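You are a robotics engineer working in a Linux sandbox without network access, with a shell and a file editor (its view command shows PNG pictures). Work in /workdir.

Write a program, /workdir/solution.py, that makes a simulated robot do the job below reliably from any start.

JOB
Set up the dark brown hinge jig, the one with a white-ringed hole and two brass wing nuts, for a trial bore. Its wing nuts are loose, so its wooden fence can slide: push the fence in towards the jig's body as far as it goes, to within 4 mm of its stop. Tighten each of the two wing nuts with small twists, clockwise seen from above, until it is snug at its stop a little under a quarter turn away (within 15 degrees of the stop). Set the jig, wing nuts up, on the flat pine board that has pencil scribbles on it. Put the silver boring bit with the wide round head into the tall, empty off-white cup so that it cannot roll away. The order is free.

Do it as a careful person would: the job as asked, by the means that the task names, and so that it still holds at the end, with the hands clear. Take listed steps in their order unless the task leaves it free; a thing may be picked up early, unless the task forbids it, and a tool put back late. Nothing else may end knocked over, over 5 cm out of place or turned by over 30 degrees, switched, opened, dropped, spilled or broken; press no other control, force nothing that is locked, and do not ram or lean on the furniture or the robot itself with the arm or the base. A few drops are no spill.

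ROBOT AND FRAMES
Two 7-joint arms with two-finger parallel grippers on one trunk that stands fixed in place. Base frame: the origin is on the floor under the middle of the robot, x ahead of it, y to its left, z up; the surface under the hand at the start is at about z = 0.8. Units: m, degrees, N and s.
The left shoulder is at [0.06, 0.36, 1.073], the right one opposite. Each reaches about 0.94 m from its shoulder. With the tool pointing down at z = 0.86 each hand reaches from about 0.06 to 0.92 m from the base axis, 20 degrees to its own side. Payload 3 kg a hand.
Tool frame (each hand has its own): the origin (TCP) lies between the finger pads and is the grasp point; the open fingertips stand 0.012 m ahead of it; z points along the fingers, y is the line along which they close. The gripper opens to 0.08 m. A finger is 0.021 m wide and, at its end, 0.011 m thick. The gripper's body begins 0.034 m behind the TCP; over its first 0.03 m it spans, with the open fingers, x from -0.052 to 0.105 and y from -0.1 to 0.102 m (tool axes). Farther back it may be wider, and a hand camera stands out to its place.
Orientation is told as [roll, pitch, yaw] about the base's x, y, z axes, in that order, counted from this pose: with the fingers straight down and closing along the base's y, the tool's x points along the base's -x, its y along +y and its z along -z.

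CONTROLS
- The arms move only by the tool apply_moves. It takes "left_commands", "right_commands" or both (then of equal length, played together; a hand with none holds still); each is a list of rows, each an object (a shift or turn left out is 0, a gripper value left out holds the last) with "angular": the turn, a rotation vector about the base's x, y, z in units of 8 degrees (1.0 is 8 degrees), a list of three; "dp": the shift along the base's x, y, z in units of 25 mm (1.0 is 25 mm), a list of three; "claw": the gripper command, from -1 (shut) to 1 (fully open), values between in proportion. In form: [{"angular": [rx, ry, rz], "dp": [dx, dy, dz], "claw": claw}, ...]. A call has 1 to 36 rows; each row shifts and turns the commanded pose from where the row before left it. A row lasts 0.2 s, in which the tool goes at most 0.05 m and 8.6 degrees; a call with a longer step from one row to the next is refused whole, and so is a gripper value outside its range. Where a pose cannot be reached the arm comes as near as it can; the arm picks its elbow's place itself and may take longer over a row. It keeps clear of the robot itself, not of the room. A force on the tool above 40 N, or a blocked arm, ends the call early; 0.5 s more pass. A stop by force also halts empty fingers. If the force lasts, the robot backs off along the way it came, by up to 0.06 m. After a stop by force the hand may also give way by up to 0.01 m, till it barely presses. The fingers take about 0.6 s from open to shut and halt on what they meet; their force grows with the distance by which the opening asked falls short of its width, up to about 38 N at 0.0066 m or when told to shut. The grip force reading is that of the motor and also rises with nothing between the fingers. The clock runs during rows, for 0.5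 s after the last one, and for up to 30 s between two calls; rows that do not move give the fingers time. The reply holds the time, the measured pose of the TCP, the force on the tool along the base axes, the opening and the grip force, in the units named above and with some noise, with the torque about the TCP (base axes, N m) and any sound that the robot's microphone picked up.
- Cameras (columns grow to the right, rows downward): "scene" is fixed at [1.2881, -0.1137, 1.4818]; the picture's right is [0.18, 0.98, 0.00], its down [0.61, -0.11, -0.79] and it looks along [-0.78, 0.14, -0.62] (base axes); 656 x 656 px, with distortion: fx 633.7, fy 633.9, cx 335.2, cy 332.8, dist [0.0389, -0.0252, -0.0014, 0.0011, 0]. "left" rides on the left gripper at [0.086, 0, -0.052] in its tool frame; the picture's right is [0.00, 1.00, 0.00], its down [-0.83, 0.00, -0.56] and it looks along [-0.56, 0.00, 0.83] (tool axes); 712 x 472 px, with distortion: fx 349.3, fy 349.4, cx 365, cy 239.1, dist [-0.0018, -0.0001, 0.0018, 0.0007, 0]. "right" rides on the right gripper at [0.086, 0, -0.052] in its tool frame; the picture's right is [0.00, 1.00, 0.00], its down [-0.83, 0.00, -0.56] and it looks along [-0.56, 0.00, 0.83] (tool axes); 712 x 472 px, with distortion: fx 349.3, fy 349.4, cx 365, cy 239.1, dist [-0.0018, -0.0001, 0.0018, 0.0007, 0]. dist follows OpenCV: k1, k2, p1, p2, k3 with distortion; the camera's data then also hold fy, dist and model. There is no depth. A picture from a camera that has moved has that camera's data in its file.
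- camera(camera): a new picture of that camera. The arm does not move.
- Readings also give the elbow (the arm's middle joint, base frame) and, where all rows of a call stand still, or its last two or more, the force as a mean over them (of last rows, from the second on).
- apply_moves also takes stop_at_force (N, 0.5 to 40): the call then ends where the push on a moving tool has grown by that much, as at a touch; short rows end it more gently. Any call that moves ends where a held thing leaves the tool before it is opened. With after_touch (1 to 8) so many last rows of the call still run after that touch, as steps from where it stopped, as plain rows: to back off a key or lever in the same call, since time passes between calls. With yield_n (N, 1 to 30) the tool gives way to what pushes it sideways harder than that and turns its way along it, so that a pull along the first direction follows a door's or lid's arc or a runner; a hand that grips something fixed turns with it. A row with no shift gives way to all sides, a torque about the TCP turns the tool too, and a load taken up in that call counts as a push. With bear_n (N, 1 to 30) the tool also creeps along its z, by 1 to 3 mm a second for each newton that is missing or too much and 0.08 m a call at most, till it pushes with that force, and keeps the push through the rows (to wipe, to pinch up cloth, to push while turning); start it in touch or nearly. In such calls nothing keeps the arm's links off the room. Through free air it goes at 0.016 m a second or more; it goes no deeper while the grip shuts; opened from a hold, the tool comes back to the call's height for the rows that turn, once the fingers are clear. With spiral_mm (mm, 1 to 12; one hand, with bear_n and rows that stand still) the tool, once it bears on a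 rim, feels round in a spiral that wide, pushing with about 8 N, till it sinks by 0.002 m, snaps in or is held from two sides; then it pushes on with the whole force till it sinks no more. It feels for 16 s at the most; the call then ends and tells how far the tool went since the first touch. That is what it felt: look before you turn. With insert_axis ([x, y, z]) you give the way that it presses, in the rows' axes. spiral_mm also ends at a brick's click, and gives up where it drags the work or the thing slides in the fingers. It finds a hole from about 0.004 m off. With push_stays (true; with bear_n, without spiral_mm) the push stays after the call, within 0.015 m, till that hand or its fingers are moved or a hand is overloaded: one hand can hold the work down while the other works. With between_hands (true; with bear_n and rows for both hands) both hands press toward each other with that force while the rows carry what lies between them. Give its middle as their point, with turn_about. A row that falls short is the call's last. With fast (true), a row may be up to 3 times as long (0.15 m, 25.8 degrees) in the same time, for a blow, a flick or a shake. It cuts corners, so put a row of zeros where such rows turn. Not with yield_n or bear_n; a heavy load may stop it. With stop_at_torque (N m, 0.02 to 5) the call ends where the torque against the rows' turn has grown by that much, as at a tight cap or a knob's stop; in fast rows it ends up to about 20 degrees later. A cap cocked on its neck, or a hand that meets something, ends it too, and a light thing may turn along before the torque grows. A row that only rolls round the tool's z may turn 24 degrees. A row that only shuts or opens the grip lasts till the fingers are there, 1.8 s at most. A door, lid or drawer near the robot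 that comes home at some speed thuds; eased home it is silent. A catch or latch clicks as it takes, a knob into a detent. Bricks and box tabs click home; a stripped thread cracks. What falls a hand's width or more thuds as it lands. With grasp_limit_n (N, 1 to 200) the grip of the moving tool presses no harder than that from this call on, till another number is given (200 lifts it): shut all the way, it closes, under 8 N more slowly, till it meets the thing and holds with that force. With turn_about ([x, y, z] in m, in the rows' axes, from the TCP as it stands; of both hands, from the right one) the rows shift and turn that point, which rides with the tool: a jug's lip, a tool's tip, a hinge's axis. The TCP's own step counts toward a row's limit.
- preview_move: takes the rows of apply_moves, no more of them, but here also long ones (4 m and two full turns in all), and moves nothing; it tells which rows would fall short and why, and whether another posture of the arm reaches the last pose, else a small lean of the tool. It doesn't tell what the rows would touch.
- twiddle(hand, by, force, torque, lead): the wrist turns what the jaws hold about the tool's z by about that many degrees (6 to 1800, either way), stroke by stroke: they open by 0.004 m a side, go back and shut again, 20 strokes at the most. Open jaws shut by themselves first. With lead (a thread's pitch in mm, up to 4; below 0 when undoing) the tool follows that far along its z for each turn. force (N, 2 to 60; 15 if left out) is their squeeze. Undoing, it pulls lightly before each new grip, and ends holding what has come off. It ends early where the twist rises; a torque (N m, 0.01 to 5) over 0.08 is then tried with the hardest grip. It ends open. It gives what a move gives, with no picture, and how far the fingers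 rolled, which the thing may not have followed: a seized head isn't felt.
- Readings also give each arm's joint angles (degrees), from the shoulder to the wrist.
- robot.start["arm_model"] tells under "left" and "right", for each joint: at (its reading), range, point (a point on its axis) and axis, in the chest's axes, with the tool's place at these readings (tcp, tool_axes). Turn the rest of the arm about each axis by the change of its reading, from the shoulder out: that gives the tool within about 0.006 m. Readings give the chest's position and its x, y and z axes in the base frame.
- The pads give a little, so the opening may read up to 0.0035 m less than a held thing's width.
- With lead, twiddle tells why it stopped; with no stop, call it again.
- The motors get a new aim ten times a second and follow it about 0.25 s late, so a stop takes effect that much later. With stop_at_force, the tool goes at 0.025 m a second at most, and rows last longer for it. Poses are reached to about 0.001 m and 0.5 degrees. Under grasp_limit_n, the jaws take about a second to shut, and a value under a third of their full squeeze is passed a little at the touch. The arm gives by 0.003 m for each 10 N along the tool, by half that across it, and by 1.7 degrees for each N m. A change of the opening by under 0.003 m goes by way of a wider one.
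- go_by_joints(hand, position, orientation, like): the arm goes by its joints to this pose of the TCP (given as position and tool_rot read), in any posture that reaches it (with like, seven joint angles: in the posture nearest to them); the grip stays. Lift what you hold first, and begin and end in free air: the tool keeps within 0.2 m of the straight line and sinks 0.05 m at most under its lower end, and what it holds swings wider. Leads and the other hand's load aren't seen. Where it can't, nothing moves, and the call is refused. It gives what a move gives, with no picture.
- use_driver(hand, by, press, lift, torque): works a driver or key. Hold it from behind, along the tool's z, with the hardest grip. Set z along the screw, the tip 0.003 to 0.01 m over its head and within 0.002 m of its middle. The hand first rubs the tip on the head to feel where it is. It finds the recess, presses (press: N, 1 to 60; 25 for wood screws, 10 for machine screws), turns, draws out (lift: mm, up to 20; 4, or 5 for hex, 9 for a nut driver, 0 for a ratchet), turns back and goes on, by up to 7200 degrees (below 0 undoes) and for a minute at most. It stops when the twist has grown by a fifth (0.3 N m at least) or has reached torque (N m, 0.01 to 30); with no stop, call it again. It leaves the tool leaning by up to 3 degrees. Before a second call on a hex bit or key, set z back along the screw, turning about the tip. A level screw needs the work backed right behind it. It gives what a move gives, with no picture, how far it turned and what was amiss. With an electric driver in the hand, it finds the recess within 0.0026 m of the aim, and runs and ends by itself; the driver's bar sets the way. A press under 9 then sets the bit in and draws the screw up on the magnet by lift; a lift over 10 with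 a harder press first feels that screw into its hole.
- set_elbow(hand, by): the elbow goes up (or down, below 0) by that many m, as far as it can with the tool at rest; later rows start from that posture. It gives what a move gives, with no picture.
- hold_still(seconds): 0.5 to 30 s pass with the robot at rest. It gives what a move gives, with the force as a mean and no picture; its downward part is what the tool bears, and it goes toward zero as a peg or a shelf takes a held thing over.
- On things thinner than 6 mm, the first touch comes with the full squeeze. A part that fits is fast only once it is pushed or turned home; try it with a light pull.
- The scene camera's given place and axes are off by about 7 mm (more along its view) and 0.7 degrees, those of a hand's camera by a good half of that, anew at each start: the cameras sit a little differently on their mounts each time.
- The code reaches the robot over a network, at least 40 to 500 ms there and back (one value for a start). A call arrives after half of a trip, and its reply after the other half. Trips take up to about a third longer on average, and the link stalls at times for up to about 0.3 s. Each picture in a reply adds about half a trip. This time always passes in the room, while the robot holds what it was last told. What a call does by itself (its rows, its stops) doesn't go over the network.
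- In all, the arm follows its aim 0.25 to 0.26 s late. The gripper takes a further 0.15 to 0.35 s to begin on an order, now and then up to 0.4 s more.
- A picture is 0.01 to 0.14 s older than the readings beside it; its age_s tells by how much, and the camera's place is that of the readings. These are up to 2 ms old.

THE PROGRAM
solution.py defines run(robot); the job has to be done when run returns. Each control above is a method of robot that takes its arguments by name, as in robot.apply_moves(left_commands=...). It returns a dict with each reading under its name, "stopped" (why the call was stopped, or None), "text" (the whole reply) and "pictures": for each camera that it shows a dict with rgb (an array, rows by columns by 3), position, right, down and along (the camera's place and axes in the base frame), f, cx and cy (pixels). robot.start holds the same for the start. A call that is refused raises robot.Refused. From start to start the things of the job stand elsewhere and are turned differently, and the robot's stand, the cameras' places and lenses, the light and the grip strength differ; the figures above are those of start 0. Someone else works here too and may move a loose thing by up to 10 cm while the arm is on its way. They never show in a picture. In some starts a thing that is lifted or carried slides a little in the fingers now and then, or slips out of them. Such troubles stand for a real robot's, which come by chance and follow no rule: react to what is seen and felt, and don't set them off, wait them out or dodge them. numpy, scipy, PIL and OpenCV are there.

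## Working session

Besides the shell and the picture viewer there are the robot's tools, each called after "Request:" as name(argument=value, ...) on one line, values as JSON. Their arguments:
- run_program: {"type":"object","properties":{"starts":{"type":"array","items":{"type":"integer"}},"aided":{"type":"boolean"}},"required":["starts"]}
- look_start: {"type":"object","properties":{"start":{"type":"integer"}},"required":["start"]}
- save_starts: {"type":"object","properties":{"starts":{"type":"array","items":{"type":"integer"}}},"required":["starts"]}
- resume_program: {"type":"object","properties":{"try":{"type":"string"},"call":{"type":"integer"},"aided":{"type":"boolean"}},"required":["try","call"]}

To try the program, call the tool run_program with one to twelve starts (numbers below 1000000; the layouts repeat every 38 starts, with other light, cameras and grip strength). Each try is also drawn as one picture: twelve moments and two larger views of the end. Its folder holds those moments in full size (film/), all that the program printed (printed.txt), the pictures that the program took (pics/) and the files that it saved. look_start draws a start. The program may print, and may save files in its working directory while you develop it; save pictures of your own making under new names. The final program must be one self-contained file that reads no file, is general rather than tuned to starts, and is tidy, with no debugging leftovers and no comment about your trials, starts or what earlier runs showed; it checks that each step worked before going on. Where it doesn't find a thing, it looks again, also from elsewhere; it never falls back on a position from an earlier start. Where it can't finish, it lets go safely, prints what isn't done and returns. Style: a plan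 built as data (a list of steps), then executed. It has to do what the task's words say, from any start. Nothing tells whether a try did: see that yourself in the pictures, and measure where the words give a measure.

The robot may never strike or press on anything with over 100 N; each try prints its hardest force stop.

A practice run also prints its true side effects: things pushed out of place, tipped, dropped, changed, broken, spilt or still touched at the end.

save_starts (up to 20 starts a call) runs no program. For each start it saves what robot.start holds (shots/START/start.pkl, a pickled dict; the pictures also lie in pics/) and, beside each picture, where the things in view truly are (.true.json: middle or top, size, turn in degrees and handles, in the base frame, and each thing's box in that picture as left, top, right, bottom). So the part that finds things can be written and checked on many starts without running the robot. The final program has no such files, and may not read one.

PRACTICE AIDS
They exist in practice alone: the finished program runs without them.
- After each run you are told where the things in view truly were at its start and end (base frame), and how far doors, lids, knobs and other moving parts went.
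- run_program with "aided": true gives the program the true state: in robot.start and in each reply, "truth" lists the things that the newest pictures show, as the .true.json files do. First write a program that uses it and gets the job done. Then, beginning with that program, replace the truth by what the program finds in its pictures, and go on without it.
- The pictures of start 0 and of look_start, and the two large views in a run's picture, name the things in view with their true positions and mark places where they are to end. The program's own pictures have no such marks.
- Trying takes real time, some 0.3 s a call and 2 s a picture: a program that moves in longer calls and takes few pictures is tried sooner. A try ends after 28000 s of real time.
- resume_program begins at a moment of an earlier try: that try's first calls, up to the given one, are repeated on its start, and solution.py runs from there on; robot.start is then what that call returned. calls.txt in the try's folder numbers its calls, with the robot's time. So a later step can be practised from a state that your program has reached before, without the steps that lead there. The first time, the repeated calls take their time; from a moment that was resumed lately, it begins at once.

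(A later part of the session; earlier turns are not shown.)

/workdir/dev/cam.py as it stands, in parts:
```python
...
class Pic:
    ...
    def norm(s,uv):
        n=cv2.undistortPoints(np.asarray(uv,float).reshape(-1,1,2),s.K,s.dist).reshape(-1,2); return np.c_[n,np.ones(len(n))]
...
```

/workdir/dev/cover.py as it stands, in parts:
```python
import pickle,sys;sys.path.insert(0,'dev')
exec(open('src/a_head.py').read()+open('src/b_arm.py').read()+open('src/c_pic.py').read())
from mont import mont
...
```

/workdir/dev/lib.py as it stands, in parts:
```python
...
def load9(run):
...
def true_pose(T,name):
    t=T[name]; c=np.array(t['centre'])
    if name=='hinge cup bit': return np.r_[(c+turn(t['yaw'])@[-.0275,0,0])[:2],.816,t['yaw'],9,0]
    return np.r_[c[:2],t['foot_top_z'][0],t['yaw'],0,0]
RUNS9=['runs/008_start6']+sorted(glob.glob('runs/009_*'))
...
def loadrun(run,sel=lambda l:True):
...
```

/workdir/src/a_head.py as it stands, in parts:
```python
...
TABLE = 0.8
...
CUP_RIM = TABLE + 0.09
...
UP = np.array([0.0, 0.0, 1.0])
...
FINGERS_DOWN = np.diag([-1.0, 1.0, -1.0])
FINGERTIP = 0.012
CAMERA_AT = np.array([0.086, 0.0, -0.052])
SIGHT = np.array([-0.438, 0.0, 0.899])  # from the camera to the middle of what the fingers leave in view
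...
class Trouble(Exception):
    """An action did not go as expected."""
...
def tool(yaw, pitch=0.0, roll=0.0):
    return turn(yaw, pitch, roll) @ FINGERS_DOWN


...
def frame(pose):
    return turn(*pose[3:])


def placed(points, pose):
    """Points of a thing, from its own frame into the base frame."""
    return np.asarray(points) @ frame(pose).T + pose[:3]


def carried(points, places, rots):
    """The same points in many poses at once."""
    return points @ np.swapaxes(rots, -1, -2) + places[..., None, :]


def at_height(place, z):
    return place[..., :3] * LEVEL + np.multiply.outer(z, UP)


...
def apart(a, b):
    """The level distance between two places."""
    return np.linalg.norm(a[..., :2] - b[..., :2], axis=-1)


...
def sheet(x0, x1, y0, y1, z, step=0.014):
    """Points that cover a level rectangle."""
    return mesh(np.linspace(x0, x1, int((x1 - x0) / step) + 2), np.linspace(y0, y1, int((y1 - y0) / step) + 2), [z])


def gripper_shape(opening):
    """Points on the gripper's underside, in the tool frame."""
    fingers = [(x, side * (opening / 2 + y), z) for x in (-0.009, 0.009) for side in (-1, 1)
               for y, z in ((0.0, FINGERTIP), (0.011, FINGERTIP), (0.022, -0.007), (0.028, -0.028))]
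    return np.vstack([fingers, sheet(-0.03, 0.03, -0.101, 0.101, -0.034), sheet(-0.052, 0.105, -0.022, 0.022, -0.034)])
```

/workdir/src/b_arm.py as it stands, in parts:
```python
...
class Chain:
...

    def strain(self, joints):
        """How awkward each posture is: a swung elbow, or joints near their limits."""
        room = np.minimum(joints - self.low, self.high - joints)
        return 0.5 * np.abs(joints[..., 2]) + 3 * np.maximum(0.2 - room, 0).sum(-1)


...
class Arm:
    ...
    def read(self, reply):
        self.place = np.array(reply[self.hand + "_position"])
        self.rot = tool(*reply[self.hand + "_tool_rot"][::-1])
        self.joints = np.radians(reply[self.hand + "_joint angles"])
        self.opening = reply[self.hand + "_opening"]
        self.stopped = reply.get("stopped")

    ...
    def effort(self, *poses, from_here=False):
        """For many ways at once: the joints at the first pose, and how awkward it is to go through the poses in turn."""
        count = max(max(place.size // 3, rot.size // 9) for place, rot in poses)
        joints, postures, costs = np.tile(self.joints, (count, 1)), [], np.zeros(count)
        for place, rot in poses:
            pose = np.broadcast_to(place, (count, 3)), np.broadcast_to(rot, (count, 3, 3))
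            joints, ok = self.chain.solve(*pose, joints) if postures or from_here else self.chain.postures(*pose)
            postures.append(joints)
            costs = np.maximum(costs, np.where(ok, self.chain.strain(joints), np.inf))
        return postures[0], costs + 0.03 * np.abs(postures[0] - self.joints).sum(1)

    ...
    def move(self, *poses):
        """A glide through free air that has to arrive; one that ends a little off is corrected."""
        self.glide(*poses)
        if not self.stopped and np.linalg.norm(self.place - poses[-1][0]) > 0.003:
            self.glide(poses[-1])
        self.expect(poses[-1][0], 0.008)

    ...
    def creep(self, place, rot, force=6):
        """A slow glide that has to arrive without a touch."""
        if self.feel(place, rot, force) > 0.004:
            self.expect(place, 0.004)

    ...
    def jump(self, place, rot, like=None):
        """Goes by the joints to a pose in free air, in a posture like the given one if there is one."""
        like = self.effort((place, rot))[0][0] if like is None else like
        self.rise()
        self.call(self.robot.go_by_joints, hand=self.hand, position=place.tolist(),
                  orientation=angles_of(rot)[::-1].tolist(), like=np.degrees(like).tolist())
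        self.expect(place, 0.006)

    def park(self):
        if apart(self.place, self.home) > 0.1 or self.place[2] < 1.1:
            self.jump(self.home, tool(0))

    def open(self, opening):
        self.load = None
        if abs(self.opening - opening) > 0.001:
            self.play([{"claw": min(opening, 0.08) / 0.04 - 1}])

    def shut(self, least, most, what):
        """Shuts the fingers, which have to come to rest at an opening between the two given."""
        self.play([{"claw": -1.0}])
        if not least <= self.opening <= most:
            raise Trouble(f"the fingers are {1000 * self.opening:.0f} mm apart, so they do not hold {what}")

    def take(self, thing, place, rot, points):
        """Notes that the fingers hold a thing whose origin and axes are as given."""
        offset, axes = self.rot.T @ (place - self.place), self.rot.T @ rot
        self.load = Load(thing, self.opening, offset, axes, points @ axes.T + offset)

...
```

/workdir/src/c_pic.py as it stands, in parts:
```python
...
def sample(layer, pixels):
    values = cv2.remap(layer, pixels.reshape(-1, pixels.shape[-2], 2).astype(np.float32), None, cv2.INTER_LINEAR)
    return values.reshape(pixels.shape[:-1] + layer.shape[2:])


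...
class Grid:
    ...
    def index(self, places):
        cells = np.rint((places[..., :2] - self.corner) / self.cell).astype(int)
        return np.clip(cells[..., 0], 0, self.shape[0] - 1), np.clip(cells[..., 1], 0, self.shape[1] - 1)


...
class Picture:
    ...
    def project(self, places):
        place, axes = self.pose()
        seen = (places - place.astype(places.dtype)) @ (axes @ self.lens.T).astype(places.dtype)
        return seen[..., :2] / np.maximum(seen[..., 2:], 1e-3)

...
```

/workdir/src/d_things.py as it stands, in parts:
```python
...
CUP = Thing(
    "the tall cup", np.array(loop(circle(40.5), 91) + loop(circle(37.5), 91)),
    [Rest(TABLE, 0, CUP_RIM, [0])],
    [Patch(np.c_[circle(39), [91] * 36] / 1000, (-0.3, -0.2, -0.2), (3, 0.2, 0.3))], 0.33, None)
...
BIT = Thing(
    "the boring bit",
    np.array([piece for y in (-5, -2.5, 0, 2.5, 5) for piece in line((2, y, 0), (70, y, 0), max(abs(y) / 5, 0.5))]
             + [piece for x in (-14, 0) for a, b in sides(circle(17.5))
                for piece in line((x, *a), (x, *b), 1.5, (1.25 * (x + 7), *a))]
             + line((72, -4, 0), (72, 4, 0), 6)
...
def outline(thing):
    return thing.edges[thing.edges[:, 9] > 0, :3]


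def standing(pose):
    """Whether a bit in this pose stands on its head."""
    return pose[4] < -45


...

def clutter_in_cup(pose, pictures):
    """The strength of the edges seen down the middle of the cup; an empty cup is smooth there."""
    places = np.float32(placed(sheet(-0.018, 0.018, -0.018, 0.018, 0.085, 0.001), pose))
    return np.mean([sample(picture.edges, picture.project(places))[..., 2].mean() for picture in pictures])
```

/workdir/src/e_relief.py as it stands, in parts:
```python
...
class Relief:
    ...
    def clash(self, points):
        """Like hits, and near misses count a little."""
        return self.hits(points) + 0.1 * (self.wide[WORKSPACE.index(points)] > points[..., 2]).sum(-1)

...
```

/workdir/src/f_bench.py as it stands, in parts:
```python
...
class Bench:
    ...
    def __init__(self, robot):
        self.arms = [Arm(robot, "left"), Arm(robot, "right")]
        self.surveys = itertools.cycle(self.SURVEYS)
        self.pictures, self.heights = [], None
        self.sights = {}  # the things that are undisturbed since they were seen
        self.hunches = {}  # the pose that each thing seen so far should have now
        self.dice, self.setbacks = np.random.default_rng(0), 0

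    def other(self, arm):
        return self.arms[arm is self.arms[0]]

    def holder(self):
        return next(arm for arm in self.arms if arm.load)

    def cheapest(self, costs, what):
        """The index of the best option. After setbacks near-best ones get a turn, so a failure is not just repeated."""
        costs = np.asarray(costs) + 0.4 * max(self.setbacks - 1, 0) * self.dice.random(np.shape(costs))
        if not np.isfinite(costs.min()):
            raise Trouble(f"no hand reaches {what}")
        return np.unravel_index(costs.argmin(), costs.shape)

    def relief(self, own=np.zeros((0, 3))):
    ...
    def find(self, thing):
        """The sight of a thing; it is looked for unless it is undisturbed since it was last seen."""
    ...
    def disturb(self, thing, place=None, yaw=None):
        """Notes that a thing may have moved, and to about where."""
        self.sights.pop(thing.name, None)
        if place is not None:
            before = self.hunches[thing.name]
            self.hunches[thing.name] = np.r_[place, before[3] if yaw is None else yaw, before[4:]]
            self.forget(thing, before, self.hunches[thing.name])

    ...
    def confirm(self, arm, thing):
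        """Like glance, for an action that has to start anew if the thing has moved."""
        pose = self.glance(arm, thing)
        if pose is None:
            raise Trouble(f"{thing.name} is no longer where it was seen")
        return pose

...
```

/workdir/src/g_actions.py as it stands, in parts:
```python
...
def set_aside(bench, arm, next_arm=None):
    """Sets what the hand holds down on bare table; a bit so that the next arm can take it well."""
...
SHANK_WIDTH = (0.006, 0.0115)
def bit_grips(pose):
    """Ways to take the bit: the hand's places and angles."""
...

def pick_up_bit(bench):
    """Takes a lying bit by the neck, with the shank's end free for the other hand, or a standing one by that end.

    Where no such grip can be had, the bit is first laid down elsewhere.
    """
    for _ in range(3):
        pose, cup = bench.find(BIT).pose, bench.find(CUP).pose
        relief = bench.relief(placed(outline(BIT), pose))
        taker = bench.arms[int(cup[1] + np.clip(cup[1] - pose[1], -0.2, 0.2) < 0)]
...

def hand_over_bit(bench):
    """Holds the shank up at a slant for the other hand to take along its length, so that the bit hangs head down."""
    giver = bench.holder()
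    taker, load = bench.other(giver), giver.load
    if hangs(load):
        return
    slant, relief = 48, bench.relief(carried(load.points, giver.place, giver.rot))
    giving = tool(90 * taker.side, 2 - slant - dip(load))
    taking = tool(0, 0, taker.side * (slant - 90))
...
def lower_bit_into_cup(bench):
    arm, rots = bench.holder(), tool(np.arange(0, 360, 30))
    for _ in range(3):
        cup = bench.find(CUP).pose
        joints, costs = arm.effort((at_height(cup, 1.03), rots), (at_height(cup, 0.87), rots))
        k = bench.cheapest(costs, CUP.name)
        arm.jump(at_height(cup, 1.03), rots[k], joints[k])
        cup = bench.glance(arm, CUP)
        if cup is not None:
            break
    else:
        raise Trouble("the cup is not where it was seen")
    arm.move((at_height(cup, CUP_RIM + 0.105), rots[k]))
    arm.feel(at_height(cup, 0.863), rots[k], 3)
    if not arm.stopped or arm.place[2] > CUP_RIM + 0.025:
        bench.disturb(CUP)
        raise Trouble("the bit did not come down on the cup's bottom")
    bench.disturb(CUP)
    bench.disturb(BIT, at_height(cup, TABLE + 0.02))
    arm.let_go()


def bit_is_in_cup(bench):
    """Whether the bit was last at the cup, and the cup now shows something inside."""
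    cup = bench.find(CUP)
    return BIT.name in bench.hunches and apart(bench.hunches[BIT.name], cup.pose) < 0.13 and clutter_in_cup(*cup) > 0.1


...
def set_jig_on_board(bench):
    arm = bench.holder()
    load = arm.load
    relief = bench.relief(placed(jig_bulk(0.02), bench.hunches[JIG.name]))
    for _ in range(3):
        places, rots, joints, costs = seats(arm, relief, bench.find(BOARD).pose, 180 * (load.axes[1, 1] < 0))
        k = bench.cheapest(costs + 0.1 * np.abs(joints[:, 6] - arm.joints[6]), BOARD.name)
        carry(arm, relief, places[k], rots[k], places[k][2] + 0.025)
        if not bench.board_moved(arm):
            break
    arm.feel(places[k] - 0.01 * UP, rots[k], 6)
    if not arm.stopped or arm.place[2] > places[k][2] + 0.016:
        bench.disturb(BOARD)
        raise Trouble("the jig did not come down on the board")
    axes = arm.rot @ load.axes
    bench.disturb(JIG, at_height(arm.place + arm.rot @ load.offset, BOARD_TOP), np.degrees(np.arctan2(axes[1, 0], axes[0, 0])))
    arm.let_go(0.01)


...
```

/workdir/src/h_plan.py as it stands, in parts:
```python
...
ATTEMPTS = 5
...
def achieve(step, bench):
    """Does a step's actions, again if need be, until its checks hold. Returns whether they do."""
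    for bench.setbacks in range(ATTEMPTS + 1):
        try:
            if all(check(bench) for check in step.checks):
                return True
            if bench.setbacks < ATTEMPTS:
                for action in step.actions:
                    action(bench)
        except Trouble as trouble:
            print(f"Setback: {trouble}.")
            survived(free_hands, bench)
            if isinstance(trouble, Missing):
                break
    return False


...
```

View /tmp/t10.png

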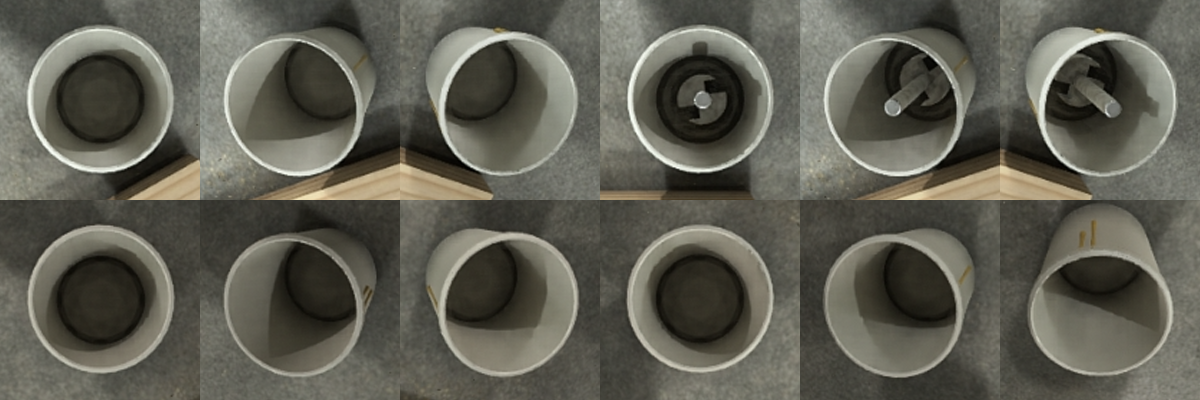

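```bash
cd /workdir && cat > /tmp/sub.py <<'EOF'
def sub(p,*pairs):
    s=open(p).read()
    for a,b in pairs:
        assert s.count(a)==1,(p,a,s.count(a))
        s=s.replace(a,b)
    open(p,'w').write(s)
EOF
python3 - <<'EOF'
import sys; sys.path.insert(0,'/tmp')
from sub import sub
s=open('src/d_things.py').read()
s=s[:s.index('def clutter_in_cup')]+'''def clutter_in_cup(pose, pictures):
    """The strength of the edges on as much of the cup's bottom as is in view; an empty cup is smooth there."""
    bottom, strengths = placed(sheet(-0.016, 0.016, -0.016, 0.016, 0.005, 0.001), pose), []
    for picture in pictures:
        at_rim = bottom + (picture.place - bottom) * (CUP_RIM - TABLE) / (picture.place[2] - TABLE)
        strengths += list(sample(picture.edges, picture.project(bottom))[apart(at_rim, pose) < 0.031, 2])
    return sum(strengths) / (len(strengths) + 50)
'''
open('src/d_things.py','w').write(s)
sub('src/b_arm.py',
('''    def strain(self, joints):
        """How awkward each posture is: a swung elbow, or joints near their limits."""
        room = np.minimum(joints - self.low, self.high - joints)
        return 0.5 * np.abs(joints[..., 2]) + 3 * np.maximum(0.2 - room, 0).sum(-1)
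''','''    def strain(self, joints, places, rots):
        """How awkward each posture is: a swung elbow, joints near their limits, or the wrist close to the shoulder."""
        room = np.minimum(joints - self.low, self.high - joints)
        cramp = np.maximum(0.31 - np.linalg.norm(places - WRIST * rots[:, :, 2] - self.shoulder, axis=1), 0)
        return 0.5 * np.abs(joints[:, 2]) + 3 * np.maximum(0.2 - room, 0).sum(1) + 100 * cramp
'''),
("self.chain.strain(joints), np.inf","self.chain.strain(joints, *pose), np.inf"))
sub('src/a_head.py',("FINGERTIP = 0.012\n","FINGERTIP, WRIST = 0.012, 0.207  # how far they are ahead of the TCP and behind it\n"))
sub('src/f_bench.py',
('''        self.dice, self.setbacks = np.random.default_rng(0), 0
''','''        self.chosen, self.blamed = [], []  # the options taken in this attempt, and in those that failed
'''),
('''        """The index of the best option. After setbacks near-best ones get a turn, so a failure is not just repeated."""
        costs = np.asarray(costs) + 0.4 * max(self.setbacks - 1, 0) * self.dice.random(np.shape(costs))
        if not np.isfinite(costs.min()):
            raise Trouble(f"no hand reaches {what}")
        return np.unravel_index(costs.argmin(), costs.shape)
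''','''        """The index of the best option. One that was taken in a failed attempt counts as worse."""
        costs = np.array(costs)
        if not np.isfinite(costs.min()):
            raise Trouble(f"no hand reaches {what}")
        for choice, k in self.blamed:
            if choice == (what, costs.shape):
                costs[k] += 0.7
        k = np.unravel_index(costs.argmin(), costs.shape)
        self.chosen.append(((what, costs.shape), k))
        return k
'''))
s=open('src/g_actions.py').read()
a=s.index('def pick_up_bit'); b=s.index('def hand_over_bit')
s=s[:a]+'''def ways_into_cup(arm, cup):
    """For each yaw of the hand: its rotation, the joints above the cup, and the cost."""
    rots = tool(np.arange(0, 360, 30))
    return rots, *arm.effort((at_height(cup, 1.03), rots), (at_height(cup, 0.87), rots))


def pick_up_bit(bench):
    """Takes a lying bit by the neck, with the shank's end free for the other hand, or a standing one by that end.

    Where no such grip can be had, the bit is first laid down elsewhere.
    """
    for _ in range(3):
        cup, pose = bench.find(CUP).pose, bench.find(BIT).pose
        relief = bench.relief(placed(outline(BIT), pose))
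        places, angles = bit_grips(pose)
        rots = tool(*angles.T)
        handy = standing(pose) | (angles[:, 0] == pose[3]) & (angles[:, 1] < 10)
        costs = relief.clash(carried(gripper_shape(0.032), places, rots)) + 0.04 * np.abs(angles[:, 1:]).sum(1)
        efforts = [arm.effort((at_height(places, places[:, 2] + 0.14), rots), (places, rots)) for arm in bench.arms]
        at_cup = np.array([ways_into_cup(arm, cup)[2].min() for arm in bench.arms])
        direct = np.where(handy, at_cup[::1 if standing(pose) else -1, None], np.inf)
        detour = 3 + at_cup.min()
        a, k = bench.cheapest(costs + [effort for _, effort in efforts] + np.minimum(direct, detour), BIT.name)
        arm = bench.arms[a]
        bench.other(arm).park()
        arm.open(0.032)
        arm.jump(places[k] + 0.14 * UP, rots[k], efforts[a][0][k])
        arm.move((places[k] + 0.09 * UP, rots[k]))
        pose = bench.confirm(arm, BIT)
        places, angles = bit_grips(pose)
        bench.disturb(BIT)
        arm.creep(places[k] + 0.035 * UP, tool(*angles[k]))
        arm.creep(places[k], tool(*angles[k]))
        arm.shut(*SHANK_WIDTH, "the bit's shank")
        arm.take(BIT, pose[:3], frame(pose), outline(BIT))
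        bench.disturb(BIT, pose[:3])
        if direct[a, k] < detour:
            return
        set_aside(bench, arm, bench.arms[at_cup.argmin() if standing(pose) else at_cup.argmax()])
    raise Trouble("the bit does not come to lie where it can be taken well")


'''+s[b:]
open('src/g_actions.py','w').write(s)
sub('src/g_actions.py',
('''    arm, rots = bench.holder(), tool(np.arange(0, 360, 30))
    for _ in range(3):
        cup = bench.find(CUP).pose
        joints, costs = arm.effort((at_height(cup, 1.03), rots), (at_height(cup, 0.87), rots))
''','''    arm = bench.holder()
    for _ in range(3):
        cup = bench.find(CUP).pose
        rots, joints, costs = ways_into_cup(arm, cup)
'''),("clutter_in_cup(*cup) > 0.1","clutter_in_cup(*cup) > 0.2"))
sub('src/h_plan.py',
('''    for bench.setbacks in range(ATTEMPTS + 1):
        try:
            if all(check(bench) for check in step.checks):
                return True
            if bench.setbacks < ATTEMPTS:
''','''    bench.chosen = []
    for attempt in range(ATTEMPTS + 1):
        try:
            if all(check(bench) for check in step.checks):
                return True
            bench.blamed, bench.chosen = bench.blamed + bench.chosen * bool(attempt), []
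            if attempt < ATTEMPTS:
'''))
EOF
cat > dev/t11.py <<'EOF'
from lib import *
for run in sys.argv[1:]:
    P=loadrun(run,lambda l:l.get('tag','')=='the tall cup' and l['pose'] is not None)
    print(run,[round(clutter_in_cup(P[i].found,P[i:i+3]),3) for i in range(0,len(P),3)])
for run in RUNS9:
    P,m=load9(run); ps=[p for p in P if p.tag=='mixing cup']; print(round(clutter_in_cup(true_pose(P[-1].truth,'mixing cup'),ps),3),end=' ')
EOF
python3 dev/t11.py runs/017_start4 runs/017_start1; ./build.sh dev
```

```text
runs/017_start4 [np.float32(0.084), np.float32(0.506), np.float32(0.488)]
runs/017_start1 [np.float32(0.093), np.float32(0.111)]
0.104 0.073 0.082 0.08 0.077 0.101 0.071 0.061 0.083 0.067 0.081 0.083 0.07 1471 solution.py
```

Request:
run_program(starts=[39,69,100,44,50,73], aided=true)

```text
start 39: the program ran to its end; ended at 602 s after 269 calls; force stops 0; side effects: none; picture: runs/019_start39/film.png
truly, at the start (base frame, m): jig fence middle [0.784, 0.172, 0.813], slid to 0.02 (shut 0.0, open 0.02); jig right wing cam middle [0.708, 0.174, 0.833], turned to 80.0 degrees (shut 0.0, open 80.0); jig left wing cam middle [0.772, 0.097, 0.833], turned to 80.0 degrees (shut 0.0, open 80.0); hinge boring jig middle [0.725, 0.123, 0.812], turned 129.0 degrees; pencil-marked pine board middle [0.49, 0.054, 0.809], turned 112.0 degrees; hinge cup bit middle [0.258, -0.237, 0.818], turned -9.0 degrees; mixing cup middle [0.391, 0.337, 0.845], turned 44.0 degrees; steel nail middle [0.565, 0.31, 0.846], slid to 0.0 (shut -0.012, open 0.02); copper nail middle [0.565, 0.44, 0.846], slid to 0.0 (shut -0.012, open 0.02); pine block with nails middle [0.565, 0.37, 0.819], turned -90.0 degrees; sander switch middle [0.705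, 0.409, 0.857], slid to 0.0 (shut 0.0, open 0.016); cordless palm sander middle [0.74, 0.416, 0.855], turned -90.0 degrees; left long clamp screw handle middle [0.651, -0.118, 0.852], turned to 0.0 degrees (shut -3888.0, open 216.0); battery pack middle [0.74, 0.483, 0.866], turned -90.0 degrees; left long clamp clutch tab middle [0.689, -0.083, 0.853], turned to -0.0 degrees (shut 0.0, open 9.0); sander pad middle [0.74, 0.4, 0.808], turned to 0.0 degrees (shut 0.0, open 360.0)
truly, at the end (base frame, m): jig fence middle [0.54, 0.07, 0.832], slid to 0.0 (shut 0.0, open 0.02); jig right wing cam middle [0.489, 0.107, 0.852], turned to 0.8 degrees (shut 0.0, open 80.0); jig left wing cam middle [0.519, 0.011, 0.852], turned to 0.7 degrees (shut 0.0, open 80.0); hinge boring jig middle [0.486, 0.053, 0.831], turned 107.0 degrees; pencil-marked pine board middle [0.49, 0.054, 0.809], turned 112.0 degrees; hinge cup bit middle [0.385, 0.335, 0.844], turned -176.0 degrees; mixing cup middle [0.391, 0.337, 0.845], turned 44.0 degrees; copper nail middle [0.565, 0.44, 0.846], slid to 0.0 (shut -0.012, open 0.02); pine scrap middle [0.56, 0.6, 0.809], turned -120.0 degrees; battery pack middle [0.524, -0.756, 0.826], turned -90.0 degrees; pine scrap middle [0.59, -0.63, 0.809], turned -20.0 degrees; pine block with nails middle [0.565, 0.37, 0.819], turned -90.0 degrees; right long clamp screw handle middle [0.656, -0.427, 0.852], turned to -0.0 degrees (shut -3024.0, open 1080.0)
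truly, parts that move: jig fence slides from 0 (shut) to 20 (open) mm: 20 at the start, -0 to 20 on the way, 0 at the end; jig right wing cam turns from 0 (shut) to 80 (open) degrees: 80 at the start, 0.8 to 80 on the way, 0.8 at the end; jig left wing cam turns from 0 (shut) to 80 (open) degrees: 80 at the start, 0.7 to 80 on the way, 0.7 at the end; steel nail slides from -12 (shut) to 20 (open) mm: 0 at the start, 0 to 0 on the way, 0 at the end; copper nail slides from -12 (shut) to 20 (open) mm: 0 at the start, 0 to 0 on the way, 0 at the end; sander switch slides from 0 (shut) to 16 (open) mm: 0 at the start, 0 to 0 on the way, 0 at the end; left long clamp screw handle turns from -3888 (shut) to 216 (open) degrees: 0 at the start, 0 to 0 on the way, 0 at the end; left long clamp clutch tab turns from 0 (shut) to 9 (open) degrees: -0 at the start, -0 to -0 on the way, -0 at the end
Done: the boring bit is in the cup; the jig is on the board with its fence in; the first wing nut is snug; the second wing nut is snug.
602 real 973 cpu 162

start 69: the program ran to its end; ended at 626 s after 254 calls; force stops 0; side effects: none; picture: runs/019_start69/film.png
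truly, at the start (base frame, m): jig fence middle [0.846, 0.155, 0.813], slid to 0.02 (shut 0.0, open 0.02); jig right wing cam middle [0.8, 0.094, 0.833], turned to 80.0 degrees (shut 0.0, open 80.0); jig left wing cam middle [0.9, 0.102, 0.833], turned to 80.0 degrees (shut 0.0, open 80.0); hinge boring jig middle [0.852, 0.079, 0.812], turned -176.0 degrees; pencil-marked pine board middle [0.325, -0.013, 0.809], turned 26.0 degrees; hinge cup bit middle [0.388, -0.229, 0.818], turned -73.0 degrees; mixing cup middle [0.261, 0.232, 0.845], turned 69.0 degrees; left long clamp screw handle middle [0.651, -0.218, 0.852], turned to 0.0 degrees (shut -3888.0, open 216.0); left long clamp clutch tab middle [0.689, -0.183, 0.853], turned to -0.0 degrees (shut 0.0, open 9.0); left long clamp sliding jaw middle [0.703, -0.166, 0.853], slid to 0.8765 (shut 0.068, open 1.0); left long clamp swivel pad middle [0.758, -0.224, 0.852], slid to 0.0 (shut -0.027, open 0.002); steel nail middle [0.565, 0.21, 0.846], slid to 0.0 (shut -0.012, open 0.02); copper nail middle [0.565, 0.34, 0.846], slid to 0.0 (shut -0.012, open 0.02); sander switch middle [0.705, 0.309, 0.857], slid to 0.0 (shut 0.0, open 0.016); pine block with nails middle [0.565, 0.27, 0.819], turned -90.0 degrees; corner block middle [0.834, -0.234, 0.838], turned -90.0 degrees
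truly, at the end (base frame, m): jig fence middle [0.312, 0.035, 0.832], slid to 0.0 (shut 0.0, open 0.02); jig right wing cam middle [0.274, -0.014, 0.852], turned to 4.2 degrees (shut 0.0, open 80.0); jig left wing cam middle [0.37, 0.013, 0.852], turned to 2.9 degrees (shut 0.0, open 80.0); hinge boring jig middle [0.327, -0.019, 0.831], turned -164.0 degrees; pencil-marked pine board middle [0.325, -0.013, 0.809], turned 26.0 degrees; hinge cup bit middle [0.258, 0.235, 0.844], turned 147.0 degrees; mixing cup middle [0.261, 0.232, 0.845], turned 70.0 degrees; pine scrap middle [0.56, 0.5, 0.809], turned -120.0 degrees; right long clamp screw handle middle [0.656, -0.527, 0.852], turned to -0.0 degrees (shut -3024.0, open 1080.0); pine scrap middle [0.59, -0.73, 0.809], turned -20.0 degrees; copper nail middle [0.565, 0.34, 0.846], slid to 0.0 (shut -0.012, open 0.02)
truly, parts that move: jig fence slides from 0 (shut) to 20 (open) mm: 20 at the start, -0 to 20 on the way, 0 at the end; jig right wing cam turns from 0 (shut) to 80 (open) degrees: 80 at the start, 4.2 to 80 on the way, 4.2 at the end; jig left wing cam turns from 0 (shut) to 80 (open) degrees: 80 at the start, 2.9 to 80 on the way, 2.9 at the end; left long clamp screw handle turns from -3888 (shut) to 216 (open) degrees: 0 at the start, 0 to 0 on the way, 0 at the end; left long clamp clutch tab turns from 0 (shut) to 9 (open) degrees: -0 at the start, -0 to -0 on the way, -0 at the end; left long clamp sliding jaw slides from 68 (shut) to 1000 (open) mm: 876.5 at the start, 876.5 to 876.5 on the way, 876.5 at the end; left long clamp swivel pad slides from -27 (shut) to 2 (open) mm: 0 at the start, 0 to 0 on the way, 0 at the end; steel nail slides from -12 (shut) to 20 (open) mm: 0 at the start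, 0 to 0 on the way, 0 at the end
Setback: the right arm refused a move (it found no way there; nothing moved).
Done: the boring bit is in the cup; the jig is on the board with its fence in; the first wing nut is snug; the second wing nut is snug.
626 real 1006 cpu 164

start 100: the program ran to its end; ended at 623 s after 261 calls; force stops 0; side effects: none; picture: runs/019_start100/film.png
truly, at the start (base frame, m): jig fence middle [0.666, -0.092, 0.813], slid to 0.02 (shut 0.0, open 0.02); jig right wing cam middle [0.64, -0.164, 0.833], turned to 80.0 degrees (shut 0.0, open 80.0); jig left wing cam middle [0.733, -0.128, 0.833], turned to 80.0 degrees (shut 0.0, open 80.0); hinge boring jig middle [0.693, -0.164, 0.812], turned -159.0 degrees; pencil-marked pine board middle [0.518, -0.156, 0.809], turned -75.0 degrees; hinge cup bit middle [0.325, -0.206, 0.818], turned 11.0 degrees; mixing cup middle [0.497, 0.262, 0.845], turned -115.0 degrees; steel nail middle [0.615, 0.16, 0.846], slid to 0.0 (shut -0.012, open 0.02); copper nail middle [0.615, 0.29, 0.846], slid to 0.0 (shut -0.012, open 0.02); pine block with nails middle [0.615, 0.22, 0.819], turned -90.0 degrees; sander switch middle [0.755, 0.259, 0.857], slid to 0.0 (shut 0.0, open 0.016); cordless palm sander middle [0.79, 0.266, 0.855], turned -90.0 degrees; left long clamp screw handle middle [0.701, -0.268, 0.852], turned to 0.0 degrees (shut -3888.0, open 216.0); battery pack middle [0.79, 0.333, 0.866], turned -90.0 degrees; sander pad middle [0.79, 0.25, 0.808], turned to 0.0 degrees (shut 0.0, open 360.0); pine scrap middle [0.61, 0.45, 0.809], turned -120.0 degrees
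truly, at the end (base frame, m): jig fence middle [0.473, -0.163, 0.832], slid to 0.0 (shut 0.0, open 0.02); jig right wing cam middle [0.509, -0.214, 0.852], turned to 6.7 degrees (shut 0.0, open 80.0); jig left wing cam middle [0.512, -0.114, 0.852], turned to 6.9 degrees (shut 0.0, open 80.0); hinge boring jig middle [0.529, -0.165, 0.831], turned -92.0 degrees; pencil-marked pine board middle [0.518, -0.156, 0.809], turned -75.0 degrees; hinge cup bit middle [0.492, 0.264, 0.844], turned 167.0 degrees; mixing cup middle [0.497, 0.262, 0.845], turned -115.0 degrees; pine scrap middle [0.61, 0.45, 0.809], turned -120.0 degrees
truly, parts that move: jig fence slides from 0 (shut) to 20 (open) mm: 20 at the start, -0 to 20 on the way, 0 at the end; jig right wing cam turns from 0 (shut) to 80 (open) degrees: 80 at the start, 6.7 to 80 on the way, 6.7 at the end; jig left wing cam turns from 0 (shut) to 80 (open) degrees: 80 at the start, 6.9 to 80 on the way, 6.9 at the end; steel nail slides from -12 (shut) to 20 (open) mm: 0 at the start, 0 to 0 on the way, 0 at the end; copper nail slides from -12 (shut) to 20 (open) mm: 0 at the start, 0 to 0 on the way, 0 at the end; sander switch slides from 0 (shut) to 16 (open) mm: 0 at the start, 0 to 0 on the way, 0 at the end; left long clamp screw handle turns from -3888 (shut) to 216 (open) degrees: 0 at the start, 0 to 0 on the way, 0 at the end; sander pad turns from 0 (shut) to 360 (open) degrees: 0 at the start, 0 to 0 on the way, 0 at the end
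Setback: the boring bit is no longer where it was seen.
Setback: the boring bit is no longer where it was seen.
Done: the boring bit is in the cup; the jig is on the board with its fence in; the first wing nut is snug; the second wing nut is snug.
622 real 954 cpu 191

start 44: the program ran to its end; ended at 632 s after 275 calls; force stops 0; side effects: none; picture: runs/019_start44/film.png
truly, at the start (base frame, m): jig fence middle [0.65, -0.181, 0.813], slid to 0.02 (shut 0.0, open 0.02); jig right wing cam middle [0.62, -0.251, 0.833], turned to 80.0 degrees (shut 0.0, open 80.0); jig left wing cam middle [0.715, -0.221, 0.833], turned to 80.0 degrees (shut 0.0, open 80.0); hinge boring jig middle [0.673, -0.254, 0.812], turned -162.0 degrees; pencil-marked pine board middle [0.438, 0.047, 0.809], turned -83.0 degrees; hinge cup bit middle [0.497, -0.361, 0.818], turned -104.0 degrees; mixing cup middle [0.313, 0.205, 0.845], turned 169.0 degrees; left long clamp screw handle middle [0.701, -0.368, 0.852], turned to 0.0 degrees (shut -3888.0, open 216.0); left long clamp clutch tab middle [0.739, -0.333, 0.853], turned to -0.0 degrees (shut 0.0, open 9.0); steel nail middle [0.615, 0.06, 0.846], slid to 0.0 (shut -0.012, open 0.02); left long clamp sliding jaw middle [0.754, -0.316, 0.853], slid to 0.8765 (shut 0.068, open 1.0)
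truly, at the end (base frame, m): jig fence middle [0.388, 0.044, 0.832], slid to 0.0 (shut 0.0, open 0.02); jig right wing cam middle [0.42, -0.009, 0.852], turned to 3.7 degrees (shut 0.0, open 80.0); jig left wing cam middle [0.431, 0.09, 0.852], turned to 6.2 degrees (shut 0.0, open 80.0); hinge boring jig middle [0.444, 0.038, 0.831], turned -96.0 degrees; pencil-marked pine board middle [0.438, 0.047, 0.809], turned -83.0 degrees; hinge cup bit middle [0.309, 0.2, 0.844], turned -160.0 degrees; mixing cup middle [0.313, 0.205, 0.845], turned 169.0 degrees
truly, parts that move: jig fence slides from 0 (shut) to 20 (open) mm: 20 at the start, -0 to 20 on the way, 0 at the end; jig right wing cam turns from 0 (shut) to 80 (open) degrees: 80 at the start, 3.7 to 80 on the way, 3.7 at the end; jig left wing cam turns from 0 (shut) to 80 (open) degrees: 80 at the start, 6.2 to 80 on the way, 6.2 at the end; left long clamp screw handle turns from -3888 (shut) to 216 (open) degrees: 0 at the start, 0 to 0 on the way, 0 at the end; left long clamp clutch tab turns from 0 (shut) to 9 (open) degrees: -0 at the start, -0 to -0 on the way, -0 at the end; steel nail slides from -12 (shut) to 20 (open) mm: 0 at the start, 0 to 0 on the way, 0 at the end; left long clamp sliding jaw slides from 68 (shut) to 1000 (open) mm: 876.5 at the start, 876.5 to 876.5 on the way, 876.5 at the end; copper nail slides from -12 (shut) to 20 (open) mm: 0 at the start, 0 to 0 on the way, 0 at the end
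Setback: the boring bit is no longer where it was seen.
Setback: the right hand did not arrive (stopped in row 2 (right hand): the force on the tool changed by as much as was asked; the commanded pose now lies on the row's line, as far along as the tool got).
Done: the boring bit is in the cup; the jig is on the board with its fence in; the first wing nut is snug; the second wing nut is snug.
632 real 979 cpu 201

start 50: the program ran to its end; ended at 591 s after 259 calls; force stops 0; side effects: none; picture: runs/019_start50/film.png
truly, at the start (base frame, m): jig fence middle [0.836, 0.009, 0.813], slid to 0.02 (shut 0.0, open 0.02); jig right wing cam middle [0.87, 0.077, 0.833], turned to 80.0 degrees (shut 0.0, open 80.0); jig left wing cam middle [0.774, 0.052, 0.833], turned to 80.0 degrees (shut 0.0, open 80.0); hinge boring jig middle [0.817, 0.083, 0.812], turned 14.0 degrees; pencil-marked pine board middle [0.377, -0.197, 0.809], turned 85.0 degrees; hinge cup bit middle [0.347, -0.467, 0.818], turned -13.0 degrees; mixing cup middle [0.32, 0.441, 0.845], turned -95.0 degrees; copper nail middle [0.615, 0.29, 0.846], slid to 0.0 (shut -0.012, open 0.02); steel nail middle [0.615, 0.16, 0.846], slid to 0.0 (shut -0.012, open 0.02); pine block with nails middle [0.615, 0.22, 0.819], turned -90.0 degrees; sander switch middle [0.755, 0.259, 0.857], slid to 0.0 (shut 0.0, open 0.016); pine scrap middle [0.61, 0.45, 0.809], turned -120.0 degrees; battery pack middle [0.79, 0.333, 0.866], turned -90.0 degrees; cordless palm sander middle [0.79, 0.266, 0.855], turned -90.0 degrees; left long clamp screw handle middle [0.701, -0.268, 0.852], turned to 0.0 degrees (shut -3888.0, open 216.0); left long clamp clutch tab middle [0.739, -0.233,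 0.853], turned to -0.0 degrees (shut 0.0, open 9.0)
truly, at the end (base frame, m): jig fence middle [0.432, -0.208, 0.832], slid to 0.0 (shut 0.0, open 0.02); jig right wing cam middle [0.41, -0.15, 0.852], turned to 1.4 degrees (shut 0.0, open 80.0); jig left wing cam middle [0.383, -0.247, 0.852], turned to 6.4 degrees (shut 0.0, open 80.0); hinge boring jig middle [0.378, -0.193, 0.831], turned 75.0 degrees; pencil-marked pine board middle [0.377, -0.197, 0.809], turned 85.0 degrees; hinge cup bit middle [0.323, 0.436, 0.844], turned -57.0 degrees; mixing cup middle [0.32, 0.441, 0.845], turned -95.0 degrees; pine scrap middle [0.61, 0.45, 0.809], turned -120.0 degrees
truly, parts that move: jig fence slides from 0 (shut) to 20 (open) mm: 20 at the start, -0 to 20 on the way, 0 at the end; jig right wing cam turns from 0 (shut) to 80 (open) degrees: 80 at the start, 1.4 to 80 on the way, 1.4 at the end; jig left wing cam turns from 0 (shut) to 80 (open) degrees: 80 at the start, 6.4 to 80 on the way, 6.4 at the end; copper nail slides from -12 (shut) to 20 (open) mm: 0 at the start, 0 to 0 on the way, 0 at the end; steel nail slides from -12 (shut) to 20 (open) mm: 0 at the start, 0 to 0 on the way, 0 at the end; sander switch slides from 0 (shut) to 16 (open) mm: 0 at the start, 0 to 0 on the way, 0 at the end; left long clamp screw handle turns from -3888 (shut) to 216 (open) degrees: 0 at the start, 0 to 0 on the way, 0 at the end; left long clamp clutch tab turns from 0 (shut) to 9 (open) degrees: -0 at the start, -0 to -0 on the way, -0 at the end
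Setback: the hinge jig slipped out of the left hand.
Done: the boring bit is in the cup; the jig is on the board with its fence in; the first wing nut is snug; the second wing nut is snug.
591 real 978 cpu 177

start 73: the program ran to its end; ended at 455 s after 221 calls; force stops 0; side effects: none; picture: runs/019_start73/film.png
truly, at the start (base frame, m): jig fence middle [0.93, 0.247, 0.813], slid to 0.02 (shut 0.0, open 0.02); jig right wing cam middle [0.98, 0.304, 0.833], turned to 80.0 degrees (shut 0.0, open 80.0); jig left wing cam middle [0.88, 0.304, 0.833], turned to 80.0 degrees (shut 0.0, open 80.0); hinge boring jig middle [0.93, 0.323, 0.812], turned 0.0 degrees; pencil-marked pine board middle [0.464, 0.145, 0.809], turned 180.0 degrees; hinge cup bit middle [0.443, -0.149, 0.818], turned 130.0 degrees; mixing cup middle [0.453, 0.484, 0.845], turned -25.0 degrees; left long clamp screw handle middle [0.651, -0.018, 0.852], turned to 0.0 degrees (shut -3888.0, open 216.0); left long clamp clutch tab middle [0.689, 0.017, 0.853], turned to -0.0 degrees (shut 0.0, open 9.0); left long clamp sliding jaw middle [0.704, 0.034, 0.853], slid to 0.8765 (shut 0.068, open 1.0); left long clamp swivel pad middle [0.758, -0.024, 0.852], slid to 0.0 (shut -0.027, open 0.002); steel nail middle [0.565, 0.41, 0.846], slid to 0.0 (shut -0.012, open 0.02); right long clamp screw handle middle [0.656, -0.327, 0.852], turned to -0.0 degrees (shut -3024.0, open 1080.0); pine block with nails middle [0.565, 0.47, 0.819], turned -90.0 degrees; corner block middle [0.834, -0.034, 0.838], turned -90.0 degrees; copper nail middle [0.565, 0.54, 0.846], slid to 0.0 (shut -0.012, open 0.02)
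truly, at the end (base frame, m): jig fence middle [0.465, 0.091, 0.832], slid to 0.0 (shut 0.0, open 0.02); jig right wing cam middle [0.516, 0.126, 0.852], turned to -0.0 degrees (shut 0.0, open 80.0); jig left wing cam middle [0.416, 0.131, 0.852], turned to 0.0 degrees (shut 0.0, open 80.0); hinge boring jig middle [0.467, 0.148, 0.831], turned -3.0 degrees; pencil-marked pine board middle [0.464, 0.145, 0.809], turned 180.0 degrees; hinge cup bit middle [0.453, 0.479, 0.844], turned -95.0 degrees; mixing cup middle [0.453, 0.484, 0.845], turned -25.0 degrees; copper nail middle [0.565, 0.54, 0.846], slid to 0.0 (shut -0.012, open 0.02); battery pack middle [0.525, -0.656, 0.826], turned -90.0 degrees; steel nail middle [0.565, 0.41, 0.846], slid to 0.0 (shut -0.012, open 0.02); pine block with nails middle [0.565, 0.47, 0.819], turned -90.0 degrees; pine scrap middle [0.56, 0.7, 0.809], turned -120.0 degrees; pine scrap middle [0.59, -0.53, 0.809], turned -20.0 degrees; driver trigger middle [0.625, -0.672, 0.826], slid to -0.0 (shut 0.0, open 0.008); cordless driver middle [0.618, -0.66, 0.826], turned -90.0 degrees; brass screw middle [0.555, -0.84, 0.85], turned to 0.0 degrees (shut -1800.0, open 2520.0)
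truly, parts that move: jig fence slides from 0 (shut) to 20 (open) mm: 20 at the start, -0 to 20 on the way, 0 at the end; jig right wing cam turns from 0 (shut) to 80 (open) degrees: 80 at the start, -0 to 80 on the way, -0 at the end; jig left wing cam turns from 0 (shut) to 80 (open) degrees: 80 at the start, -0 to 80 on the way, 0 at the end; left long clamp screw handle turns from -3888 (shut) to 216 (open) degrees: 0 at the start, 0 to 0 on the way, 0 at the end; left long clamp clutch tab turns from 0 (shut) to 9 (open) degrees: -0 at the start, -0 to -0 on the way, -0 at the end; left long clamp sliding jaw slides from 68 (shut) to 1000 (open) mm: 876.5 at the start, 876.5 to 876.5 on the way, 876.5 at the end; left long clamp swivel pad slides from -27 (shut) to 2 (open) mm: 0 at the start, 0 to 0 on the way, 0 at the end; steel nail slides from -12 (shut) to 20 (open) mm: 0 at the start, 0 to 0 on the way, 0 at the end
Done: the boring bit is in the cup; the jig is on the board with its fence in; the first wing nut is snug; the second wing nut is snug.
455 real 771 cpu 144
```

```bash
cd /workdir && cat > dev/brief.sh <<'EOF'
#!/bin/sh
# brief log: no calls, no truth of carried things
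grep -v "^[0-9]*    #" $1/full.txt | grep -v "  truth " | sed 's/, 0.0, 0.0\]/]/; s/the //; s/  */ /g' | cut -c1-${2:-150}
EOF
chmod +x dev/brief.sh; for s in 69 100; do echo "== $s"; grep -B12 -A3 TROUBLE runs/019_start$s/full.txt | cut -c1-170; done
```

```text
== 69
150    #68 apply l 12  [0.4004, -0.1597, 0.9402] [-0.6, -55.0, -89.6] F [0.4, 0.3, -1.6] o 0.0089 
153    #69 go_by r 0  [0.4015, -0.271, 1.0632] [42.0, 0.0, 0.0] F [0.0, -0.7, -0.1] o 0.0344 
155    #70 apply r 5  [0.4, -0.2159, 0.9998] [42.0, 0.0, 0.0] F [0.2, -0.8, -0.4] o 0.0344 
158    #72 apply r 8 {'stop_at_force': 4} [0.4016, -0.1908, 0.9743] [42.0, 0.0, 0.0] F [-0.1, 0.5, -0.3] o 0.0344 
160    #73 apply r 1  [0.4017, -0.1903, 0.974] [41.7, 0.0, 0.0] F [0.2, -1.5, -0.7] o 0.0095 
161    #74 apply l 1  [0.4005, -0.1593, 0.9405] [-0.5, -54.8, -89.6] F [0.8, 0.2, 0.6] o 0.045 
163    #75 apply l 4  [0.4005, -0.0939, 0.9855] [-0.5, -54.8, -89.6] F [0.5, -0.8, 0.7] o 0.045 
165   truth hinge cup bit [0.401, -0.163, 0.953] -88.0 -> [0.4, -0.211, 1.005] -88.0 58
165    #76 apply r 4  [0.4009, -0.2378, 1.0268] [41.9, 0.1, 0.0] F [0.1, 0.6, -1.3] o 0.0094 
169    #77 go_by l 0  [0.3596, 0.5797, 1.1503] [0.0, 0.1, -0.2] F [-0.2, 0.1, 0.9] o 0.045 
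169 ACTION lower_bit_into_cup
169  choose the tall cup [3] of (12,) 0.12 first 0.16
169 TROUBLE the right arm refused a move (it found no way there; nothing moved)
169  choose a bare spot [16] of (300,) 0.86 first 1.23
170    #79 apply r 1 {'stop_at_force': 14} [0.4007, -0.2378, 1.0272] [42.4, 0.0, 0.0] F [-1.0, 0.1, -1.1] o 0.0094 
174   truth hinge cup bit [0.4, -0.211, 1.006] -88.0 -> [0.52, -0.313, 0.992] 85.0 100
== 100
70 ACTION pick_up_bit
86    #47 go_by l 0  [0.3595, 0.5804, 1.1496] [0.0, 0.0, 0.0] F [0.4, -0.7, -0.7] o 0.0802 
90    #48 go_by r 0  [0.3386, -0.1619, 1.0091] [0.0, 26.1, 60.0] F [0.0, 0.1, -0.2] o 0.0799 
94    #51 go_by r 0  [0.373, -0.2129, 1.0071] [17.9, 10.0, 90.1] F [0.3, -0.5, 0.1] o 0.0799 
99    #54 go_by r 0  [0.3398, -0.1542, 1.0072] [-18.1, 10.1, -30.0] F [-0.4, -0.1, 0.3] o 0.0799 
101  see the boring bit 0.30 [0.299, -0.212, 0.816, 11.857, 9.0, 0.0] err [ 0.9 -0.7 -0. ] 0.9
101  choose the boring bit [0, 0] of (2, 24) 0.27 first 0.27
120    #57 go_by r 0  [0.3606, -0.5802, 1.1497] [0.1, 0.1, 0.1] F [-0.4, -0.2, 0.7] o 0.0799 
122    #58 apply l 1  [0.36, 0.58, 1.1498] [0.0, 0.1, 0.1] F [0.0, 0.4, 0.3] o 0.0321 
126    #59 go_by l 0  [0.3135, -0.209, 0.9546] [-0.1, -0.1, 11.8] F [0.2, 0.4, 0.3] o 0.0321 
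127    #60 apply l 3  [0.3148, -0.2078, 0.9039] [-0.1, -0.1, 11.8] F [-0.1, -0.9, -0.5] o 0.0321 
129  glance the boring bit 0.13 moved 2.1 err [ 0.3  1.3 -0. ] -3.9
129 TROUBLE the boring bit is no longer where it was seen
130    #63 apply l 1  [0.3151, -0.2087, 0.9042] [0.2, 0.3, 11.8] F [-0.5, 0.3, 1.2] o 0.0376 
133    #64 apply l 7  [0.3143, -0.2091, 0.9542] [0.2, 0.3, 11.8] F [0.0, 0.0, 0.4] o 0.0376 
134    #65 apply l 1  [0.3143, -0.2082, 0.9689] [0.3, 0.3, 11.8] F [-0.6, -0.3, -1.4] o 0.0376 
134 ACTION pick_up_bit
138    #66 go_by l 0  [0.3597, 0.5802, 1.1498] [-0.3, 0.0, -0.1] F [-1.0, -0.5, -0.3] o 0.0376 
141    #67 go_by r 0  [0.3585, -0.182, 1.0098] [0.0, 26.1, 29.7] F [0.6, 0.2, 0.4] o 0.0799 
144    #70 go_by r 0  [0.3634, -0.2434, 1.0078] [18.1, 9.9, 59.9] F [-0.1, -0.2, -0.3] o 0.0799 
149    #73 go_by r 0  [0.3453, -0.1579, 1.0072] [18.0, 9.8, 150.0] F [-0.9, -0.7, 0.9] o 0.0799 
150  see the boring bit 0.33 [0.299, -0.211, 0.82, 9.48, 9.205, 0.0] err [ 0.7 -0.2  3.9] -1.5
150  choose the boring bit [0, 6] of (2, 24) 0.61 first 0.28
167    #76 go_by r 0  [0.3594, -0.5807, 1.1497] [0.0, 0.0, 0.1] F [1.2, 0.5, 0.2] o 0.0799 
169    #77 apply l 1  [0.36, 0.5799, 1.15] [-0.2, 0.0, -0.1] F [-0.4, 0.2, -0.3] o 0.0317 
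173    #78 go_by l 0  [0.3136, -0.2089, 0.9592] [0.2, 8.0, 9.3] F [0.3, 0.2, 0.1] o 0.0317 
174    #79 apply l 3  [0.3137, -0.2077, 0.9102] [-0.4, 8.0, 9.7] F [-1.0, 0.2, 0.1] o 0.0317 
175  glance the boring bit 0.13 moved 2.1 err [-1.3 -0.   3.9] -3.0
175 TROUBLE the boring bit is no longer where it was seen
178    #82 apply l 1  [0.3137, -0.2077, 0.9102] [-0.4, 8.0, 9.7] F [-0.3, -0.4, 0.0] o 0.0373 
180    #83 apply l 7  [0.3222, -0.208, 0.96] [-0.4, 8.0, 9.7] F [0.7, 0.6, 0.2] o 0.0373 
180 ACTION pick_up_bit
```

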